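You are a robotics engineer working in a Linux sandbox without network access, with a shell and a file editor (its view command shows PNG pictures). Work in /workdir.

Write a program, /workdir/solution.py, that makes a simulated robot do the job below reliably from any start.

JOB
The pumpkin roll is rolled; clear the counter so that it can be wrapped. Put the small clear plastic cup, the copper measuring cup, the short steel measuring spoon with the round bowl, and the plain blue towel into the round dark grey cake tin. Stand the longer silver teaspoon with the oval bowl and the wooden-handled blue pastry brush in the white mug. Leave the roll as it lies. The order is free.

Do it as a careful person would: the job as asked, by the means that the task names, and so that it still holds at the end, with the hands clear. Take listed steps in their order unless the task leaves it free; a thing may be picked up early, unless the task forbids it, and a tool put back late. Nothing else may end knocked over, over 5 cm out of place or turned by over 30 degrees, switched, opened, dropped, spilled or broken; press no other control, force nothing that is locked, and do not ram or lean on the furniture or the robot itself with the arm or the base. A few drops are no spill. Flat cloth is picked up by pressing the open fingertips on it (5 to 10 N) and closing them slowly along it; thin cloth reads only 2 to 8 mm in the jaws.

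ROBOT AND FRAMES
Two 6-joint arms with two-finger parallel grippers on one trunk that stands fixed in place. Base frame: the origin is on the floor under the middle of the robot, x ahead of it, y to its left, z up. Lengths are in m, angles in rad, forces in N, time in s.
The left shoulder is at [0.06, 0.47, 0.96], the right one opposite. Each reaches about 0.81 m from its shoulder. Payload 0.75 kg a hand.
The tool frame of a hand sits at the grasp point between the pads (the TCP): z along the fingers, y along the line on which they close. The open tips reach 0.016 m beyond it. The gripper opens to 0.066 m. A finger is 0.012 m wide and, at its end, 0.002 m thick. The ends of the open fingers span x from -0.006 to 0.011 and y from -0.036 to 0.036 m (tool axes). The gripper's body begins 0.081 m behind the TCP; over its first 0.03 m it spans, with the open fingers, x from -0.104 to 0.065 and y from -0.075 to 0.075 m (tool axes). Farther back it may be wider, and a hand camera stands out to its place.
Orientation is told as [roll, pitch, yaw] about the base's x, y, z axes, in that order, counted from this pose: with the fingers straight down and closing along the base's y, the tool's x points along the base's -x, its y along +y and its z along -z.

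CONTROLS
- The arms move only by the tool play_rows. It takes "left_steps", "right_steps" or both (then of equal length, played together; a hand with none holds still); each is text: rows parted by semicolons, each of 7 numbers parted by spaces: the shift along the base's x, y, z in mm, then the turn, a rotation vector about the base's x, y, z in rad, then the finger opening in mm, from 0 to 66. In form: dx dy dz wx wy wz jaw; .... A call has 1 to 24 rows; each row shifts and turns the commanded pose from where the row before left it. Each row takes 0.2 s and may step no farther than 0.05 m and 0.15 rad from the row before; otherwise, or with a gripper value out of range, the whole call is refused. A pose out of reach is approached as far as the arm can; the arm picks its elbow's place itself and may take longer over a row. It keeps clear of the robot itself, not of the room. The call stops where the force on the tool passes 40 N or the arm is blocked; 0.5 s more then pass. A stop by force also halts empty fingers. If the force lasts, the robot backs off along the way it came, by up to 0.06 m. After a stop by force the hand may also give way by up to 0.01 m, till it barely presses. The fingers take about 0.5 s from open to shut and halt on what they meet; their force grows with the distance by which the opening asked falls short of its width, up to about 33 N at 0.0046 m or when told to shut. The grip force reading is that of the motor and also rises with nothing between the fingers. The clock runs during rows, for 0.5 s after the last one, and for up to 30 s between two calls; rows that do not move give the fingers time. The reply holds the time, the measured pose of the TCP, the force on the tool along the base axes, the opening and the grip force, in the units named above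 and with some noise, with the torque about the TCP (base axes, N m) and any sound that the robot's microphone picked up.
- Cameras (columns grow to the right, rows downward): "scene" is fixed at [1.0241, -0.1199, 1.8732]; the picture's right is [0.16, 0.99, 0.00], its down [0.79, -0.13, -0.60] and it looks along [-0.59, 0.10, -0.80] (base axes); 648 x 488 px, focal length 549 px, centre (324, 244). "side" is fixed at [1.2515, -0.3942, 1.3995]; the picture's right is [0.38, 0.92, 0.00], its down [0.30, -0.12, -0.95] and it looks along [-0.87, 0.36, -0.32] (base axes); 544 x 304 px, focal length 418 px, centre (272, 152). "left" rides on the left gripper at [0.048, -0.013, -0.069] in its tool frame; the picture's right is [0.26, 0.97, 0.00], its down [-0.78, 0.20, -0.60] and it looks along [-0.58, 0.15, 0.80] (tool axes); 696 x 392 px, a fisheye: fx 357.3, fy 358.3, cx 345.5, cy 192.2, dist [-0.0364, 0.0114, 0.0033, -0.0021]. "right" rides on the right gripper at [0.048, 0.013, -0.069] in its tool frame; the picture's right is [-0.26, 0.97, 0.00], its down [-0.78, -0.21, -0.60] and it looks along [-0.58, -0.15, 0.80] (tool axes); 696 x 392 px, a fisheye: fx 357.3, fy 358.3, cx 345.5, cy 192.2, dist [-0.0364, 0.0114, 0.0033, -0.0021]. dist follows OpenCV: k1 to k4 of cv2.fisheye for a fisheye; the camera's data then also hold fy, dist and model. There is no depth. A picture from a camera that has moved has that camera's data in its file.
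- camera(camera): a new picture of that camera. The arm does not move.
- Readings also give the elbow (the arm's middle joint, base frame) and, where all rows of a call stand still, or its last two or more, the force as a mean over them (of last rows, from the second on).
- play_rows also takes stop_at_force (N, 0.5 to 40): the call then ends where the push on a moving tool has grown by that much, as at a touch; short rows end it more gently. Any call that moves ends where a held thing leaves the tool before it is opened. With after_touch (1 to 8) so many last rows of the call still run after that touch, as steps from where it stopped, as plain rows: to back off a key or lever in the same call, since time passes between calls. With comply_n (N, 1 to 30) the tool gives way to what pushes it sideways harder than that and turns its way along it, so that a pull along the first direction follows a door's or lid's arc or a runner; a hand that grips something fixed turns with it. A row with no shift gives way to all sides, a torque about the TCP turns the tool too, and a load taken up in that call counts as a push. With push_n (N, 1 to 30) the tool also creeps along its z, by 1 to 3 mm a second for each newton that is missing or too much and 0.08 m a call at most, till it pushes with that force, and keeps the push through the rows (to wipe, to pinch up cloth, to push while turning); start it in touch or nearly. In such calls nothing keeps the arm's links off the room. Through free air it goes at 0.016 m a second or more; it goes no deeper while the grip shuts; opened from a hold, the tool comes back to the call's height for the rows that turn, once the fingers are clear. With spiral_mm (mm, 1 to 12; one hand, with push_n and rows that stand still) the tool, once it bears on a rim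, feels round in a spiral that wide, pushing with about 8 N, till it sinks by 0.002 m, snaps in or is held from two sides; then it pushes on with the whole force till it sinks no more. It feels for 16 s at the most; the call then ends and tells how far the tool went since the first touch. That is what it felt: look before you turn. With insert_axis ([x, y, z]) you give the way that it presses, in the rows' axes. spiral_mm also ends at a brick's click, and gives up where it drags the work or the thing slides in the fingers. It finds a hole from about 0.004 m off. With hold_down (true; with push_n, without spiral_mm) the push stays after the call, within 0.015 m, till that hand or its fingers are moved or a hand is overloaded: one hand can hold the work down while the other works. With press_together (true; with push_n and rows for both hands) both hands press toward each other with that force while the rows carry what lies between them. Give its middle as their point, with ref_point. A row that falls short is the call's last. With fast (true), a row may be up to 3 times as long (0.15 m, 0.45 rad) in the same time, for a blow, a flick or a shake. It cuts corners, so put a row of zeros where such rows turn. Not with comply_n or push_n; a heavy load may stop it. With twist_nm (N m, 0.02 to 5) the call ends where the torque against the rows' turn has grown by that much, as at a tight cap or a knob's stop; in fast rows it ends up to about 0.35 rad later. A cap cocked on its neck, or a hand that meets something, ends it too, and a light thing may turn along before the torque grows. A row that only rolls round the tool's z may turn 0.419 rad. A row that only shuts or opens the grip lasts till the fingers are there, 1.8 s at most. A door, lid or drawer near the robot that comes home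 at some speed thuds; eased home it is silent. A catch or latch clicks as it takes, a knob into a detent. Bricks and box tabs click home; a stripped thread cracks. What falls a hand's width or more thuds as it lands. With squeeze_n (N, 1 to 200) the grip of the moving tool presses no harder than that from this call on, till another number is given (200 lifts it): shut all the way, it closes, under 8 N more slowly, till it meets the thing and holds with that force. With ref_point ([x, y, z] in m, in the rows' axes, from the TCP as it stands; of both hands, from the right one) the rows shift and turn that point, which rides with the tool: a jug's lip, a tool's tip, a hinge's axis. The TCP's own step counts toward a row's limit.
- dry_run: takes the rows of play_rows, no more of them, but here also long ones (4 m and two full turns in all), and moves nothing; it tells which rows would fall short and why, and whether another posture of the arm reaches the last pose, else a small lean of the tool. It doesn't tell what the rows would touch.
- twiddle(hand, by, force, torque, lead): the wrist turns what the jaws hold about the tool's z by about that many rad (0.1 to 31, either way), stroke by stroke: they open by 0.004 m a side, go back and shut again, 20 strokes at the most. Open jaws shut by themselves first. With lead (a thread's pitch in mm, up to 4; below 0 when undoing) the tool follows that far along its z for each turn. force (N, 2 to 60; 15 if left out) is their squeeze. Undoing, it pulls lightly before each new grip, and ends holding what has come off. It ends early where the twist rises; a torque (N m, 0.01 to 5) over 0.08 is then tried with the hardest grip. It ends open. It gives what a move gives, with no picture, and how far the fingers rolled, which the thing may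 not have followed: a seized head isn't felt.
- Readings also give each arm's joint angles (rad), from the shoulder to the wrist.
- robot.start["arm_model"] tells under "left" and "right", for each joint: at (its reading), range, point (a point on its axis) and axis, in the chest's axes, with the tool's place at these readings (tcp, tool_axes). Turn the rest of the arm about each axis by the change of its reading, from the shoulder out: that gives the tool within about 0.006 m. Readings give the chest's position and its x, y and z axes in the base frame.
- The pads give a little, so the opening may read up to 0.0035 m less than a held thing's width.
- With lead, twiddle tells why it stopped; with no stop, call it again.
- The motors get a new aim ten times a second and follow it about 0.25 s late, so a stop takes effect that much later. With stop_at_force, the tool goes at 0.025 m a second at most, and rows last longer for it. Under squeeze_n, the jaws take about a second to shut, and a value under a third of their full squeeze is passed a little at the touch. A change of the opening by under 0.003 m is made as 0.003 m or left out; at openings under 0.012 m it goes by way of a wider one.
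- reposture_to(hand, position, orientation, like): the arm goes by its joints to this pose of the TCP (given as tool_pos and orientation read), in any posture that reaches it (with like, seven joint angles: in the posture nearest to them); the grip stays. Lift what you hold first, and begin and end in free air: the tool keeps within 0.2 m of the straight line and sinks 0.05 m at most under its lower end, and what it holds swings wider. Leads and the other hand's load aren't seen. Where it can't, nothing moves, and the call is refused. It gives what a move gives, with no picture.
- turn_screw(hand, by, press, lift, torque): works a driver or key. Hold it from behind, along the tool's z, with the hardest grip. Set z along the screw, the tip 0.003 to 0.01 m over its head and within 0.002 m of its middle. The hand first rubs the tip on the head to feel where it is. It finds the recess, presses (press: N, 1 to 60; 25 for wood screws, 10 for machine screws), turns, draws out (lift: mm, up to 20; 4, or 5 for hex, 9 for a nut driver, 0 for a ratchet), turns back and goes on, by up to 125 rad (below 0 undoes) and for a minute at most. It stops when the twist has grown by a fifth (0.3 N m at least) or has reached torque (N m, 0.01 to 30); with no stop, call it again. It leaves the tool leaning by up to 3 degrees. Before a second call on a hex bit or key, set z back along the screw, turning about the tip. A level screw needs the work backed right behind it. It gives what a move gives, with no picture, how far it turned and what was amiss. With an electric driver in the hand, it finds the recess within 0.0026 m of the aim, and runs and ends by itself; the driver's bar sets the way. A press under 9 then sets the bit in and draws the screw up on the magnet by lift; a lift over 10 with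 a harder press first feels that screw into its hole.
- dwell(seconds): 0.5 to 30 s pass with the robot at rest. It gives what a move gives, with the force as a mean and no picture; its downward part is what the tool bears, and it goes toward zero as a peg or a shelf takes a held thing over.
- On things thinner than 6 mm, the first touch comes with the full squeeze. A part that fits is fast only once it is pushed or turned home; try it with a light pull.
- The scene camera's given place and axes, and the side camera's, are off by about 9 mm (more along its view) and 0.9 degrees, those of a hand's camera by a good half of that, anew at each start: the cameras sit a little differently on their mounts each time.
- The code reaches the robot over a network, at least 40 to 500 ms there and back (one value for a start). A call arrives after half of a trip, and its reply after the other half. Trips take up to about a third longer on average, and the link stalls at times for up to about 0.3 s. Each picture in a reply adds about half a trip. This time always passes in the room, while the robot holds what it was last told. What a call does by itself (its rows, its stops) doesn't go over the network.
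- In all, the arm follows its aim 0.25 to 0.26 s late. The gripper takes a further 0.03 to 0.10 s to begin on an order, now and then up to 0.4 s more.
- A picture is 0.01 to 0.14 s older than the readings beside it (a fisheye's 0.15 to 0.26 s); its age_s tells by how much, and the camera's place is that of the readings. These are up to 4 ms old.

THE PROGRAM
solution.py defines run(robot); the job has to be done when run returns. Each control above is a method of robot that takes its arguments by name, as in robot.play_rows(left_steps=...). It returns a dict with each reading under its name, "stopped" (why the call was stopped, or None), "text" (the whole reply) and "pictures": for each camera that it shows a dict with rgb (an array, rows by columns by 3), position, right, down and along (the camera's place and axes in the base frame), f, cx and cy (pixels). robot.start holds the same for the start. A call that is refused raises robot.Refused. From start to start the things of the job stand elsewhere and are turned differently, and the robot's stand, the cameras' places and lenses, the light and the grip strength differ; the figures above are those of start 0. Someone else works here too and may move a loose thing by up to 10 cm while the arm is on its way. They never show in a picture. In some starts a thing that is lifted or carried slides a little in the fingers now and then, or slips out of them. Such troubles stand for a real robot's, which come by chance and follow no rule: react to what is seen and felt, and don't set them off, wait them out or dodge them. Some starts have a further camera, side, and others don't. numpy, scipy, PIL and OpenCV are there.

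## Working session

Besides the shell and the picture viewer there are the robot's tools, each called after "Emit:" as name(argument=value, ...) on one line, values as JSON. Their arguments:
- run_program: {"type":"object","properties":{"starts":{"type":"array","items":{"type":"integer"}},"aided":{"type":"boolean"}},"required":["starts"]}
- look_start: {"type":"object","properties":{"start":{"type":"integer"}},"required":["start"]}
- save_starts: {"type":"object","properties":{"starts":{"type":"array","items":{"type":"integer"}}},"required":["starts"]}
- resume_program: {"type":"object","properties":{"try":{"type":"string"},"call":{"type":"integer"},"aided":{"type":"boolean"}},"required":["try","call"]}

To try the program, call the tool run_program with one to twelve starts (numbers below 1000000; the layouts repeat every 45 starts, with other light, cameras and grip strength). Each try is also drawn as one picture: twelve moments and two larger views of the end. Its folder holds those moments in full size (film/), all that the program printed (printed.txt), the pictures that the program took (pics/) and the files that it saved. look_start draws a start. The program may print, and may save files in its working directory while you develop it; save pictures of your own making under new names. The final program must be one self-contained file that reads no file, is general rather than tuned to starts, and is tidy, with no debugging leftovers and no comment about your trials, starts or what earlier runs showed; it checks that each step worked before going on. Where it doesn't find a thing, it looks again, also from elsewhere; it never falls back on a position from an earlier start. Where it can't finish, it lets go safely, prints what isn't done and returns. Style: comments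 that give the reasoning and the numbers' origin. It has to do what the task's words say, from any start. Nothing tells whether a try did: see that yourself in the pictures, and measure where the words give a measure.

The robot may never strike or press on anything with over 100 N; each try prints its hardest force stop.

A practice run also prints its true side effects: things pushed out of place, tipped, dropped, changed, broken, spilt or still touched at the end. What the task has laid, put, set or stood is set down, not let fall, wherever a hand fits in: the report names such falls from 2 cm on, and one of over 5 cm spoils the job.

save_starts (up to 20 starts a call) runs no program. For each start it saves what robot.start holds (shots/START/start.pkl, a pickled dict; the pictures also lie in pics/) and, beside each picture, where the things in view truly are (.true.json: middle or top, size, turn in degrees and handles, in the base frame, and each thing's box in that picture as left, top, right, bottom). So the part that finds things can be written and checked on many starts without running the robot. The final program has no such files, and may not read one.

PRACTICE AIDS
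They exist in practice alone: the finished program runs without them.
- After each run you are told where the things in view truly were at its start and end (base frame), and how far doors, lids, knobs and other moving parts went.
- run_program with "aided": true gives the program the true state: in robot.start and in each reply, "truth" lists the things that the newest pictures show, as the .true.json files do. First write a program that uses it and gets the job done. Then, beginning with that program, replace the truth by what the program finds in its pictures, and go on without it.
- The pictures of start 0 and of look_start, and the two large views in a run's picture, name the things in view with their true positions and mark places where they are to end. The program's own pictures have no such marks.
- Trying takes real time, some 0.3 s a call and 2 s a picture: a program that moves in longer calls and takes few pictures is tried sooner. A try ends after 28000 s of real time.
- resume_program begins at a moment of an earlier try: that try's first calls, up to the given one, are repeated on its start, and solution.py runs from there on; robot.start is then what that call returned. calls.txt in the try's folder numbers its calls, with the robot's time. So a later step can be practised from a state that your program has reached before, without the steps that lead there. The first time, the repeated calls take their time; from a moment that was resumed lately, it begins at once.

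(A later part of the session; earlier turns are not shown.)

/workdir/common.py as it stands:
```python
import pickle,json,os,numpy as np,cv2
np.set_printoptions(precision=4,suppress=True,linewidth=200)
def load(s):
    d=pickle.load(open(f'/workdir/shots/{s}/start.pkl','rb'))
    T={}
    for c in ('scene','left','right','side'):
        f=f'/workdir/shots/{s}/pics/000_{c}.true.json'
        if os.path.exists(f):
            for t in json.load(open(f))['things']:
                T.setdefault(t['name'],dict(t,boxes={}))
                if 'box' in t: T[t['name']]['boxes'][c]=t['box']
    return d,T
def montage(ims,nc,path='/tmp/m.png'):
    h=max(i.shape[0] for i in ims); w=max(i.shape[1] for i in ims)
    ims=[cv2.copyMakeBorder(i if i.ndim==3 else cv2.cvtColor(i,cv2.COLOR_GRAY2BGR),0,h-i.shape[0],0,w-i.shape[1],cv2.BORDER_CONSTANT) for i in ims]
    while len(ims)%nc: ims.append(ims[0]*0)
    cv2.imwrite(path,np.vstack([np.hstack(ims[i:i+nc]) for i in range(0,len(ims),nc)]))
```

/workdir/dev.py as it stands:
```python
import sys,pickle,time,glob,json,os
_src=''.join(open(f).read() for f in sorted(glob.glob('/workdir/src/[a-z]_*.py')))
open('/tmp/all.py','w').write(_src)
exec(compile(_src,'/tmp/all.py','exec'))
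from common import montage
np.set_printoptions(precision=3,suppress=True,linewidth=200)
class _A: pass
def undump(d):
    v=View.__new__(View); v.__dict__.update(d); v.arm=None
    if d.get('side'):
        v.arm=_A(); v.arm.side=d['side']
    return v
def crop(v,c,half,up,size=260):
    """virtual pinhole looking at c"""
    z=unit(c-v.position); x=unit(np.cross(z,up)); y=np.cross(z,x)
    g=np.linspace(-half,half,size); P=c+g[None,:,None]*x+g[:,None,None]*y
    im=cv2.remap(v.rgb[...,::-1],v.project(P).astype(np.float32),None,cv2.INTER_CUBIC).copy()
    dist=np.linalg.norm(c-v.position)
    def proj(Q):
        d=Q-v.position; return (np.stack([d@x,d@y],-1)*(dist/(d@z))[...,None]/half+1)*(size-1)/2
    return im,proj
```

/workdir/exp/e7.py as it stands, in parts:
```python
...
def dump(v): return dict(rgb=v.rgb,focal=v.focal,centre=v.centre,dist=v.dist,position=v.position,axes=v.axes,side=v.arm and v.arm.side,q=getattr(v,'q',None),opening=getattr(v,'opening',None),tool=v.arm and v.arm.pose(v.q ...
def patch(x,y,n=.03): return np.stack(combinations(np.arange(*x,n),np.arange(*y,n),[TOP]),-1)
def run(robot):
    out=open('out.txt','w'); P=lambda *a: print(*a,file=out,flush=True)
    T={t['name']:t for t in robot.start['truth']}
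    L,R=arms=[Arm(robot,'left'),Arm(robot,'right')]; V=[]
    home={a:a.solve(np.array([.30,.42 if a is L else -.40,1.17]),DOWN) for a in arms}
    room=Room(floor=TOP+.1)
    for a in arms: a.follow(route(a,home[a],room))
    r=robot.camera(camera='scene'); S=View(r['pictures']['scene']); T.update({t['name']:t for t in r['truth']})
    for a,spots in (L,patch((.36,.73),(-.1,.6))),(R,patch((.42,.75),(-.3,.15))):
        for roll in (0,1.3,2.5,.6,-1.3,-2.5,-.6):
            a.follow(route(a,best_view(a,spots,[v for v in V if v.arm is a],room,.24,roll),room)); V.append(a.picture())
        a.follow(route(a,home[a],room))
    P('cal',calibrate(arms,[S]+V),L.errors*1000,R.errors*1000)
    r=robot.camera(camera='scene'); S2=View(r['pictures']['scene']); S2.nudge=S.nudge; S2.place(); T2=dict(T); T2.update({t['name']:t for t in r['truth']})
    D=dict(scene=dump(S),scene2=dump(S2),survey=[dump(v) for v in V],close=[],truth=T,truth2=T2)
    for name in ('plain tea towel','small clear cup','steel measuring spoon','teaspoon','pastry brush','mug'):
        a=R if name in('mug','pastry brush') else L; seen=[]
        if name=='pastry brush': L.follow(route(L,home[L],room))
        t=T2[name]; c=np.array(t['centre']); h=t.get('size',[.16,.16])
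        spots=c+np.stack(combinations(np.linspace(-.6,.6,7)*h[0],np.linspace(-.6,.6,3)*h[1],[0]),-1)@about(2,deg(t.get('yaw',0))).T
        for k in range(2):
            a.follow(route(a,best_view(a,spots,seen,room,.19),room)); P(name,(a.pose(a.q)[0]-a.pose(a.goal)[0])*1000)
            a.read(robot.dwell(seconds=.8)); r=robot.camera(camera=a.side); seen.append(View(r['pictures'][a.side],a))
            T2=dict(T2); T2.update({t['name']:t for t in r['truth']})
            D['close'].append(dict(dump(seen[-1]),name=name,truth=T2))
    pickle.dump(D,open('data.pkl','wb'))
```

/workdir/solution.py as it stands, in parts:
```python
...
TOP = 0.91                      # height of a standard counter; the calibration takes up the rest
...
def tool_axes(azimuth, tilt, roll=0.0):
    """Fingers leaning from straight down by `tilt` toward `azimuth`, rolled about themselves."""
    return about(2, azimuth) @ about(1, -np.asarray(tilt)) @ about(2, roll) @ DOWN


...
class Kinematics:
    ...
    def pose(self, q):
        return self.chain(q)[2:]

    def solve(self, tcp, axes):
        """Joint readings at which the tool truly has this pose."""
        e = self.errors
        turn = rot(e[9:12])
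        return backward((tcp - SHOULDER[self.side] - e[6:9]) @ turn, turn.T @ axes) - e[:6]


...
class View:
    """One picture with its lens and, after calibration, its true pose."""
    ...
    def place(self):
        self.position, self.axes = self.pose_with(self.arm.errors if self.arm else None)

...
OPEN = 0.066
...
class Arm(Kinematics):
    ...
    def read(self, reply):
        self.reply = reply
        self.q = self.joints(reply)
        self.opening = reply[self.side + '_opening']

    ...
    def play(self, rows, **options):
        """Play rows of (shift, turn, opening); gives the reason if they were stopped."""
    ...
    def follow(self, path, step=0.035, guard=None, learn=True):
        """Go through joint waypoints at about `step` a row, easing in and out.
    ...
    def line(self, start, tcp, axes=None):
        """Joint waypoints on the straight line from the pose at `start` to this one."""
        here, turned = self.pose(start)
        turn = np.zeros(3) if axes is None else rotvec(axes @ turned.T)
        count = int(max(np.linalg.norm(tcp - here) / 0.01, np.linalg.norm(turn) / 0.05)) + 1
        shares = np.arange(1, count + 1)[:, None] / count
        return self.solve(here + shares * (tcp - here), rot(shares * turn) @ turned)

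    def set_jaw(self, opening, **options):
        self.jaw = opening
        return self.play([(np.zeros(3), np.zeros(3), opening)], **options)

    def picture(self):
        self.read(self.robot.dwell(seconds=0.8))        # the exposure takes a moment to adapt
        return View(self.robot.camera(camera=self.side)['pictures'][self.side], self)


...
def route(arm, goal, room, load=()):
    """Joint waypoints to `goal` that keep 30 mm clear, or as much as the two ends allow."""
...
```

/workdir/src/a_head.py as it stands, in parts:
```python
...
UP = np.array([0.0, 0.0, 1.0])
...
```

View /tmp/m.png

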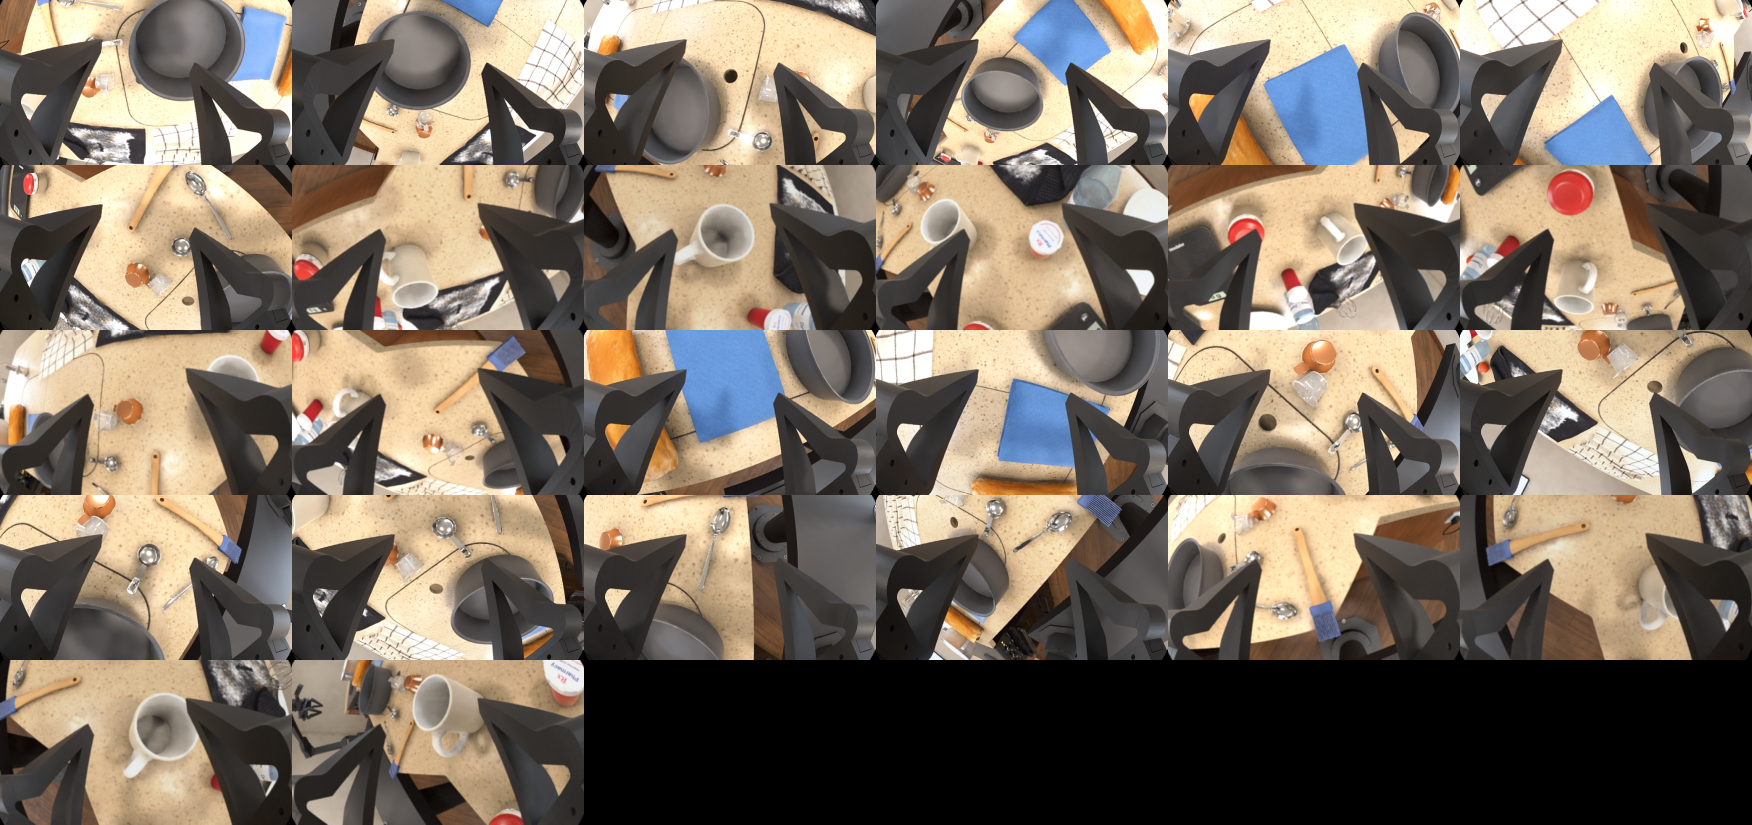

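```bash
cd /workdir && python - <<'E'
s=open('exp/e7.py').read()
s=s.replace("(L,patch((.36,.73),(-.1,.6))),(R,patch((.42,.75),(-.3,.15)))","(L,patch((.36,.70),(-.1,.3))),(R,patch((.42,.72),(-.28,.12)))")
s=s.replace("""    pickle.dump(D,open('data.pkl','wb'))
""","""    R.follow(route(R,home[R],room)); D['towel']=[]
    def snap(tag):
        r=robot.camera(camera='scene'); v=View(r['pictures']['scene']); v.nudge=S.nudge; v.place()
        t={t['name']:t for t in r['truth']}; P(tag,L.pose(L.q)[0]*1000,L.opening,L.reply['left_grasp_force'],L.reply['stopped'],{k:x for k,x in t.get('plain tea towel',{}).items() if k in('centre','top_z','lies_open')})
        D['towel']+=[dict(dump(v),tag=tag),dict(dump(L.picture()),tag=tag)]
        if 'side' in robot.start['pictures']: D['towel'].append(dict(dump(View(robot.camera(camera='side')['pictures']['side'])),tag='side'+tag))
        return t
    t=snap('before'); c=np.array(t.get('plain tea towel',T2['plain tea towel'])['centre']); tin=np.array(t['cake tin']['centre'])
    mode=int(robot.start['pictures']['scene']['f'])%2; P('mode',mode)
    axes=tool_axes(0,0,mode*np.pi/2)
    q=L.solve(np.r_[c[:2],TOP+.07],axes)
    L.follow([L.solve(np.r_[c[:2],TOP+.17],axes),q]); L.follow(L.line(q,np.r_[c[:2],TOP+.026]),step=.012)
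    z=np.zeros(3)
    L.play([(z,z,OPEN)]*8,push_n=7); P('pressed',L.pose(L.q)[0]*1000,L.reply['text'][:200].replace(chr(10),' '))
    L.play([(z,z,OPEN)]*2+[(z,z,j) for j in np.linspace(OPEN,0,17)[1:]]+[(z,z,0)]*4,push_n=7); L.jaw=0; L.aim=None; snap('pinched')
    L.follow(L.line(L.q,np.r_[c[:2],TOP+.14]),step=.02); snap('half')
    L.follow(L.line(L.goal,np.r_[c[:2],TOP+.3],tool_axes(0,.6,mode*np.pi/2)),step=.02); snap('up')
    L.follow(L.line(L.goal,np.r_[tin[:2],TOP+.3]),step=.02); snap('over')
    L.follow(L.line(L.goal,np.r_[tin[:2],TOP+.17],tool_axes(0,.2,mode*np.pi/2)),step=.015); snap('lower')
    L.follow(L.line(L.goal,np.r_[tin[:2],TOP+.05],tool_axes(0,0,mode*np.pi/2)),step=.015); snap('down')
    L.set_jaw(.04); L.follow(L.line(L.goal,np.r_[tin[:2],TOP+.17]),step=.02); L.set_jaw(OPEN); snap('left')
    L.follow([home[L]]); snap('end')
    pickle.dump(D,open('data.pkl','wb'))
""")
open('exp/e8.py','w').write(s)
E
cat src/[a-z]_*.py exp/e8.py > solution.py; python -c "import solution"
```

```text
(no output)
```

Emit:
run_program(starts=[1,5,8,11], aided=true)

```text
start 1: the program ran to its end; ended at 272 s after 138 calls; force stops 0; side effects: none; picture: runs/012_start1/film.png
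truly, at the start (base frame, m): small clear cup middle [0.595, 0.117, 0.936], turned 132.0 degrees; cake tin middle [0.505, 0.3, 0.947], turned 90.0 degrees; copper measuring cup middle [0.618, 0.079, 0.925], turned 78.0 degrees; steel measuring spoon middle [0.5, 0.134, 0.917], turned 90.0 degrees; plain tea towel middle [0.519, 0.51, 0.912], its own corners [[0.621, 0.429, 0.91], [0.622, 0.435, 0.912], [0.614, 0.433, 0.914], [0.612, 0.431, 0.916]], 26% lying open; teaspoon middle [0.4, 0.08, 0.917], turned -180.0 degrees; mug middle [0.612, -0.159, 0.957], turned 15.0 degrees; pastry brush middle [0.43, 0.01, 0.916], turned 180.0 degrees; dial middle [0.56, -0.31, 0.958], turned to 0.0 degrees (shut 0.0, open 355.0); steel handled bowl middle [0.478, 0.85, 0.984], turned -110.0 degrees; kitchen timer middle [0.56, -0.31, 0.927], turned 100.0 degrees; pumpkin roll middle [0.53, 0.681, 0.945]; stand mixer speed dial middle [0.625, -0.667, 1.198], turned to 0.0 degrees (shut 0.0, open 120.0); kitchen scale middle [0.64, -0.46, 0.919], turned 90.0 degrees
truly, at the end (base frame, m): small clear cup middle [0.595, 0.117, 0.936], turned 132.0 degrees; cake tin middle [0.505, 0.3, 0.947], turned 90.0 degrees; copper measuring cup middle [0.618, 0.079, 0.925], turned 78.0 degrees; steel measuring spoon middle [0.5, 0.134, 0.917], turned 90.0 degrees; plain tea towel middle [0.51, 0.298, 0.925], its own corners [[0.502, 0.221, 0.915], [0.511, 0.225, 0.914], [0.561, 0.224, 0.914], [0.558, 0.221, 0.917]], 12% lying open; teaspoon middle [0.4, 0.08, 0.917], turned -180.0 degrees; mug middle [0.612, -0.159, 0.957], turned 15.0 degrees; pastry brush middle [0.43, 0.01, 0.916], turned 180.0 degrees; dial middle [0.56, -0.31, 0.958], turned to 0.0 degrees (shut 0.0, open 355.0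); kitchen timer middle [0.56, -0.31, 0.927], turned 100.0 degrees; pumpkin roll middle [0.53, 0.681, 0.945]; stand mixer speed dial middle [0.625, -0.667, 1.198], turned to 0.0 degrees (shut 0.0, open 120.0); kitchen scale middle [0.64, -0.46, 0.919], turned 90.0 degrees; left sink cover middle [0.62, 0.307, 0.903], turned 90.0 degrees
truly, parts that move: dial turns from 0 (shut) to 355 (open) degrees: 0 at the start, 0 to 0 on the way, 0 at the end; stand mixer speed dial turns from 0 (shut) to 120 (open) degrees: 0 at the start, 0 to 0 on the way, 0 at the end; kitchen scale tare button slides from 0 (shut) to 2 (open) mm: -0 at the start, -0 to -0 on the way, -0 at the end; tap lever turns from 0 (shut) to 55 (open) degrees: 0 at the start, 0 to 0 on the way, 0 at the end

start 5: the program ran to its end; ended at 209 s after 138 calls; force stops 0; side effects: none; picture: runs/012_start5/film.png
truly, at the start (base frame, m): small clear cup middle [0.545, 0.067, 0.936], turned 132.0 degrees; cake tin middle [0.455, 0.25, 0.947], turned 90.0 degrees; copper measuring cup middle [0.568, 0.029, 0.925], turned 78.0 degrees; steel measuring spoon middle [0.45, 0.084, 0.917], turned 90.0 degrees; plain tea towel middle [0.469, 0.46, 0.912], its own corners [[0.571, 0.379, 0.91], [0.572, 0.385, 0.912], [0.564, 0.383, 0.914], [0.562, 0.381, 0.916]], 26% lying open; teaspoon middle [0.353, 0.056, 0.917], turned 41.0 degrees; mug middle [0.555, -0.172, 0.957], turned -9.0 degrees; pastry brush middle [0.38, -0.04, 0.916], turned 180.0 degrees; dial middle [0.51, -0.36, 0.958], turned to 0.0 degrees (shut 0.0, open 355.0); kitchen timer middle [0.51, -0.36, 0.927], turned 100.0 degrees; stand mixer speed dial middle [0.575, -0.717, 1.198], turned to 0.0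 degrees (shut 0.0, open 120.0); kitchen scale middle [0.59, -0.51, 0.919], turned 90.0 degrees; kitchen scale tare button middle [0.676, -0.455, 0.929], slid to -0.0 (shut 0.0, open 0.002); left sink cover middle [0.57, 0.257, 0.903], turned 90.0 degrees
truly, at the end (base frame, m): small clear cup middle [0.545, 0.067, 0.936], turned 132.0 degrees; cake tin middle [0.455, 0.25, 0.947], turned 90.0 degrees; copper measuring cup middle [0.568, 0.029, 0.925], turned 78.0 degrees; steel measuring spoon middle [0.45, 0.084, 0.917], turned 90.0 degrees; plain tea towel middle [0.451, 0.248, 0.935], its own corners [[0.507, 0.222, 0.918], [0.539, 0.203, 0.914], [0.528, 0.189, 0.914], [0.528, 0.19, 0.916]], 16% lying open; teaspoon middle [0.353, 0.056, 0.917], turned 41.0 degrees; mug middle [0.555, -0.172, 0.957], turned -9.0 degrees; pastry brush middle [0.38, -0.04, 0.916], turned 180.0 degrees; dial middle [0.51, -0.36, 0.958], turned to 0.0 degrees (shut 0.0, open 355.0); kitchen timer middle [0.51, -0.36, 0.927], turned 100.0 degrees; pumpkin roll middle [0.48, 0.631, 0.945]; right sink cover middle [0.57, 0.553, 0.903], turned 90.0 degrees; kitchen scale middle [0.59, -0.51, 0.919], turned 90.0 degrees; left sink cover middle [0.57, 0.257, 0.903], turned 90.0 degrees; stand mixer speed dial middle [0.575, -0.717, 1.198], turned to 0.0 degrees (shut 0.0, open 120.0)
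truly, parts that move: dial turns from 0 (shut) to 355 (open) degrees: 0 at the start, 0 to 0 on the way, 0 at the end; stand mixer speed dial turns from 0 (shut) to 120 (open) degrees: 0 at the start, 0 to 0 on the way, 0 at the end; kitchen scale tare button slides from 0 (shut) to 2 (open) mm: -0 at the start, -0 to -0 on the way, -0 at the end

start 8: the program ran to its end; ended at 208 s after 138 calls; force stops 0; side effects: none; picture: runs/012_start8/film.png
truly, at the start (base frame, m): small clear cup middle [0.545, 0.117, 0.936], turned 132.0 degrees; cake tin middle [0.455, 0.3, 0.947], turned 90.0 degrees; copper measuring cup middle [0.568, 0.079, 0.925], turned 78.0 degrees; steel measuring spoon middle [0.45, 0.134, 0.917], turned 90.0 degrees; plain tea towel middle [0.469, 0.51, 0.912], its own corners [[0.571, 0.429, 0.91], [0.572, 0.435, 0.912], [0.564, 0.433, 0.914], [0.562, 0.431, 0.916]], 26% lying open; teaspoon middle [0.345, 0.086, 0.917], turned -34.0 degrees; mug middle [0.56, -0.154, 0.957], turned -139.0 degrees; pastry brush middle [0.47, -0.024, 0.916], turned 176.0 degrees; dial middle [0.51, -0.31, 0.958], turned to 0.0 degrees (shut 0.0, open 355.0); stand mixer speed dial middle [0.575, -0.667, 1.198], turned to 0.0 degrees (shut 0.0, open 120.0); kitchen timer middle [0.51, -0.31, 0.927], turned 100.0 degrees; kitchen scale middle [0.59, -0.46, 0.919], turned 90.0 degrees; left sink cover middle [0.57, 0.307, 0.903], turned 90.0 degrees; stand mixer head middle [0.649, -0.74, 1.196], turned to -0.0 degrees (shut 0.0, open 50.0); kitchen scale tare button middle [0.676, -0.405, 0.929], slid to -0.0 (shut 0.0, open 0.002)
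truly, at the end (base frame, m): small clear cup middle [0.545, 0.117, 0.936], turned 132.0 degrees; cake tin middle [0.455, 0.3, 0.947], turned 90.0 degrees; copper measuring cup middle [0.568, 0.079, 0.925], turned 78.0 degrees; steel measuring spoon middle [0.45, 0.134, 0.917], turned 90.0 degrees; plain tea towel middle [0.457, 0.301, 0.929], its own corners [[0.457, 0.221, 0.915], [0.467, 0.232, 0.914], [0.492, 0.229, 0.915], [0.519, 0.231, 0.914]], 11% lying open; teaspoon middle [0.345, 0.086, 0.917], turned -34.0 degrees; mug middle [0.56, -0.154, 0.957], turned -139.0 degrees; pastry brush middle [0.47, -0.024, 0.916], turned 176.0 degrees; dial middle [0.51, -0.31, 0.958], turned to 0.0 degrees (shut 0.0, open 355.0); kitchen timer middle [0.51, -0.31, 0.927], turned 100.0 degrees; kitchen scale middle [0.59, -0.46, 0.919], turned 90.0 degrees; pumpkin roll middle [0.48, 0.681, 0.945]; left sink cover middle [0.57, 0.307, 0.903], turned 90.0 degrees; right sink cover middle [0.57, 0.603, 0.903], turned 90.0 degrees; kitchen scale tare button middle [0.676, -0.405, 0.929], slid to -0.0 (shut 0.0, open 0.002)
truly, parts that move: dial turns from 0 (shut) to 355 (open) degrees: 0 at the start, 0 to 0 on the way, 0 at the end; stand mixer speed dial turns from 0 (shut) to 120 (open) degrees: 0 at the start, 0 to 0 on the way, 0 at the end; stand mixer head turns from 0 (shut) to 50 (open) degrees: -0 at the start, -0 to -0 on the way, -0 at the end; kitchen scale tare button slides from 0 (shut) to 2 (open) mm: -0 at the start, -0 to -0 on the way, -0 at the end; tap lever turns from 0 (shut) to 55 (open) degrees: 0 at the start, 0 to 0 on the way, 0 at the end

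start 11: the program ran to its end; ended at 249 s after 140 calls; force stops 0; side effects: none; picture: runs/012_start11/film.png
truly, at the start (base frame, m): small clear cup middle [0.595, 0.167, 0.936], turned 132.0 degrees; cake tin middle [0.505, 0.35, 0.947], turned 90.0 degrees; copper measuring cup middle [0.618, 0.129, 0.925], turned 78.0 degrees; steel measuring spoon middle [0.5, 0.184, 0.917], turned 90.0 degrees; plain tea towel middle [0.519, 0.56, 0.912], its own corners [[0.621, 0.479, 0.91], [0.622, 0.485, 0.912], [0.614, 0.483, 0.914], [0.612, 0.481, 0.916]], 26% lying open; teaspoon middle [0.395, 0.168, 0.917], turned -144.0 degrees; mug middle [0.6, -0.135, 0.957], turned -131.0 degrees; pastry brush middle [0.461, 0.055, 0.916], turned 16.0 degrees; stand mixer speed dial middle [0.625, -0.617, 1.198], turned to 0.0 degrees (shut 0.0, open 120.0); dial middle [0.56, -0.26, 0.958], turned to 0.0 degrees (shut 0.0, open 355.0); kitchen timer middle [0.56, -0.26, 0.927], turned 100.0 degrees; kitchen scale middle [0.64, -0.41, 0.919], turned 90.0 degrees
truly, at the end (base frame, m): small clear cup middle [0.595, 0.167, 0.936], turned 132.0 degrees; cake tin middle [0.505, 0.35, 0.947], turned 90.0 degrees; copper measuring cup middle [0.618, 0.129, 0.925], turned 78.0 degrees; steel measuring spoon middle [0.5, 0.184, 0.917], turned 90.0 degrees; plain tea towel middle [0.503, 0.35, 0.929], its own corners [[0.501, 0.271, 0.915], [0.509, 0.277, 0.915], [0.569, 0.279, 0.914], [0.569, 0.281, 0.916]], 14% lying open; teaspoon middle [0.395, 0.168, 0.917], turned -144.0 degrees; mug middle [0.6, -0.135, 0.957], turned -131.0 degrees; pastry brush middle [0.461, 0.055, 0.916], turned 16.0 degrees; dial middle [0.56, -0.26, 0.958], turned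 to 0.0 degrees (shut 0.0, open 355.0); kitchen timer middle [0.56, -0.26, 0.927], turned 100.0 degrees; stand mixer speed dial middle [0.625, -0.617, 1.198], turned to 0.0 degrees (shut 0.0, open 120.0); left sink cover middle [0.62, 0.357, 0.903], turned 90.0 degrees; kitchen scale middle [0.64, -0.41, 0.919], turned 90.0 degrees
truly, parts that move: stand mixer speed dial turns from 0 (shut) to 120 (open) degrees: 0 at the start, 0 to 0 on the way, 0 at the end; dial turns from 0 (shut) to 355 (open) degrees: 0 at the start, 0 to 0 on the way, 0 at the end; kitchen scale tare button slides from 0 (shut) to 2 (open) mm: -0 at the start, -0 to -0 on the way, -0 at the end; tap lever turns from 0 (shut) to 55 (open) degrees: 0 at the start, 0 to 0 on the way, 0 at the end
```

```bash
cd /workdir && for s in 1 5 8 11; do tail -n 11 runs/012_start$s/out.txt | cut -c1-170; done; python - <<'E'
from dev import *
ims=[]
for s in (1,5):
    D=pickle.load(open(f'runs/012_start{s}/data.pkl','rb')); T=D['truth']
    c=np.array(T['cake tin']['centre'])+[0,.09,.08]
    for hand in (0,1):
      for d in D['towel']:
        if d['tag'].startswith('side') or d['tag'] in('before','lower'): continue
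        if bool(d['side'])!=hand: continue
        ims.append(cv2.resize(d['rgb'][...,::-1],(270,152)) if hand else crop(undump(d),c,.22,UP,270)[0])
montage(ims,7)
E
```

```text
before [ 298.2  425.9 1172.7] 0.066 0.0 None {'centre': [0.519, 0.51, 0.912], 'top_z': 0.923, 'lies_open': 0.26}
mode 1
pressed [520.2 507.9 928.9] time: 206.2 left_tool_pos: [0.5229, 0.5029, 0.9282] left_orientation: [-0.019, 0.052, 1.591] left_force: [-0.5, 0.5, 10.7] left_mean force: [3
pinched [520.7 507.7 929.2] 0.009 27.3 None {'centre': [0.522, 0.509, 0.916], 'top_z': 0.947, 'lies_open': 0.2}
half [ 520.   509.5 1051.4] 0.005 32.5 None {'centre': [0.524, 0.509, 1.01], 'top_z': 1.062, 'lies_open': 0.05}
up [ 518.   510.  1212.1] 0.005 33.1 None {'centre': [0.529, 0.509, 1.168], 'top_z': 1.221, 'lies_open': 0.07}
over [ 504.8  298.3 1208.3] 0.005 32.9 None {'centre': [0.514, 0.297, 1.165], 'top_z': 1.218, 'lies_open': 0.07}
lower [ 504.2  299.9 1082.7] 0.0047 32.7 None {'centre': [0.503, 0.3, 1.039], 'top_z': 1.093, 'lies_open': 0.05}
down [505.7 298.2 960.5] 0.0047 32.5 None {'centre': [0.516, 0.298, 0.934], 'top_z': 0.972, 'lies_open': 0.1}
left [ 505.2  300.4 1080.1] 0.0658 0.1 None {'centre': [0.51, 0.298, 0.925], 'top_z': 0.94, 'lies_open': 0.12}
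end [ 297.2  425.7 1172.3] 0.0658 0.0 None {'centre': [0.51, 0.298, 0.925], 'top_z': 0.94, 'lies_open': 0.12}
before [ 298.1  421.2 1172.1] 0.066 0.0 None {'centre': [0.469, 0.46, 0.912], 'top_z': 0.923, 'lies_open': 0.26}
mode 0
pressed [470.3 460.9 928.3] time: 167.3 left_tool_pos: [0.4732, 0.4581, 0.9281] left_orientation: [0.002, -0.019, 0.035] left_force: [7.6, 0.2, 13.7] left_mean force: [5.
pinched [470.1 459.6 928.6] 0.0081 33.2 None {'centre': [0.471, 0.461, 0.917], 'top_z': 0.942, 'lies_open': 0.2}
half [ 469.7  460.5 1047.7] 0.0059 25.9 None {'centre': [0.469, 0.456, 1.009], 'top_z': 1.057, 'lies_open': 0.1}
up [ 469.6  459.4 1210.9] 0.0059 25.5 None {'centre': [0.483, 0.458, 1.17], 'top_z': 1.228, 'lies_open': 0.09}
over [ 455.3  250.3 1208.9] 0.0059 25.6 None {'centre': [0.467, 0.249, 1.168], 'top_z': 1.227, 'lies_open': 0.09}
lower [ 452.7  250.1 1078.7] 0.0059 25.9 None {'centre': [0.451, 0.249, 1.037], 'top_z': 1.091, 'lies_open': 0.09}
down [455.1 249.  961.4] 0.0059 25.1 None {'centre': [0.451, 0.246, 0.936], 'top_z': 0.973, 'lies_open': 0.15}
left [ 455.3  249.5 1079.9] 0.0657 0.1 None {'centre': [0.451, 0.248, 0.935], 'top_z': 0.974, 'lies_open': 0.16}
end [ 298.3  422.  1171. ] 0.0657 0.0 None {'centre': [0.451, 0.248, 0.935], 'top_z': 0.974, 'lies_open': 0.16}
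before [ 301.2  416.5 1172.2] 0.066 0.0 None {'centre': [0.469, 0.51, 0.912], 'top_z': 0.923, 'lies_open': 0.26}
mode 1
pressed [470.  510.4 929.6] time: 161.6 left_tool_pos: [0.4671, 0.5141, 0.928] left_orientation: [0.004, -0.005, 1.621] left_force: [-4.4, -1.4, 7.2] left_mean force: [2.
pinched [472.3 510.2 929.5] 0.0072 28.8 None {'centre': [0.47, 0.51, 0.916], 'top_z': 0.949, 'lies_open': 0.19}
half [ 468.7  509.3 1050.6] 0.005 21.6 None {'centre': [0.466, 0.511, 1.007], 'top_z': 1.06, 'lies_open': 0.06}
up [ 469.4  509.7 1209.3] 0.005 21.6 None {'centre': [0.475, 0.512, 1.164], 'top_z': 1.216, 'lies_open': 0.07}
over [ 456.5  298.3 1208.9] 0.005 21.5 None {'centre': [0.463, 0.301, 1.164], 'top_z': 1.216, 'lies_open': 0.07}
lower [ 454.1  300.1 1082.4] 0.005 21.6 None {'centre': [0.451, 0.302, 1.037], 'top_z': 1.091, 'lies_open': 0.06}
down [456.1 299.4 962.4] 0.005 21.2 None {'centre': [0.461, 0.3, 0.935], 'top_z': 0.973, 'lies_open': 0.1}
left [ 456.1  301.2 1078.1] 0.066 0.1 None {'centre': [0.457, 0.301, 0.929], 'top_z': 0.945, 'lies_open': 0.11}
end [ 300.   415.3 1171.6] 0.066 0.0 None {'centre': [0.457, 0.301, 0.929], 'top_z': 0.945, 'lies_open': 0.11}
before [ 299.4  416.6 1171. ] 0.0659 0.1 None {'centre': [0.519, 0.56, 0.912], 'top_z': 0.923, 'lies_open': 0.26}
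mode 1
pressed [520.  559.8 928.7] time: 194.5 left_tool_pos: [0.5168, 0.5607, 0.9287] left_orientation: [0.012, -0.051, 1.548] left_force: [2.1, -0.4, 11.2] left_mean force: [5
pinched [520.  560.2 928.4] 0.0051 26.3 None {'centre': [0.519, 0.56, 0.916], 'top_z': 0.95, 'lies_open': 0.2}
half [ 519.1  560.6 1048.2] 0.0047 26.0 None {'centre': [0.516, 0.562, 1.005], 'top_z': 1.058, 'lies_open': 0.06}
up [ 518.6  561.7 1209.4] 0.0047 26.0 None {'centre': [0.523, 0.561, 1.166], 'top_z': 1.218, 'lies_open': 0.07}
over [ 506.1  350.1 1206.6] 0.0047 25.8 None {'centre': [0.511, 0.349, 1.162], 'top_z': 1.214, 'lies_open': 0.07}
lower [ 505.6  349.1 1080.7] 0.0047 26.4 None {'centre': [0.5, 0.348, 1.036], 'top_z': 1.09, 'lies_open': 0.06}
down [505.6 350.  959.8] 0.0047 26.0 None {'centre': [0.509, 0.35, 0.934], 'top_z': 0.972, 'lies_open': 0.13}
left [ 506.1  350.1 1080.5] 0.0659 0.1 None {'centre': [0.503, 0.35, 0.929], 'top_z': 0.956, 'lies_open': 0.14}
end [ 299.7  418.2 1172.8] 0.0659 0.0 None {'centre': [0.503, 0.35, 0.929], 'top_z': 0.956, 'lies_open': 0.14}
```

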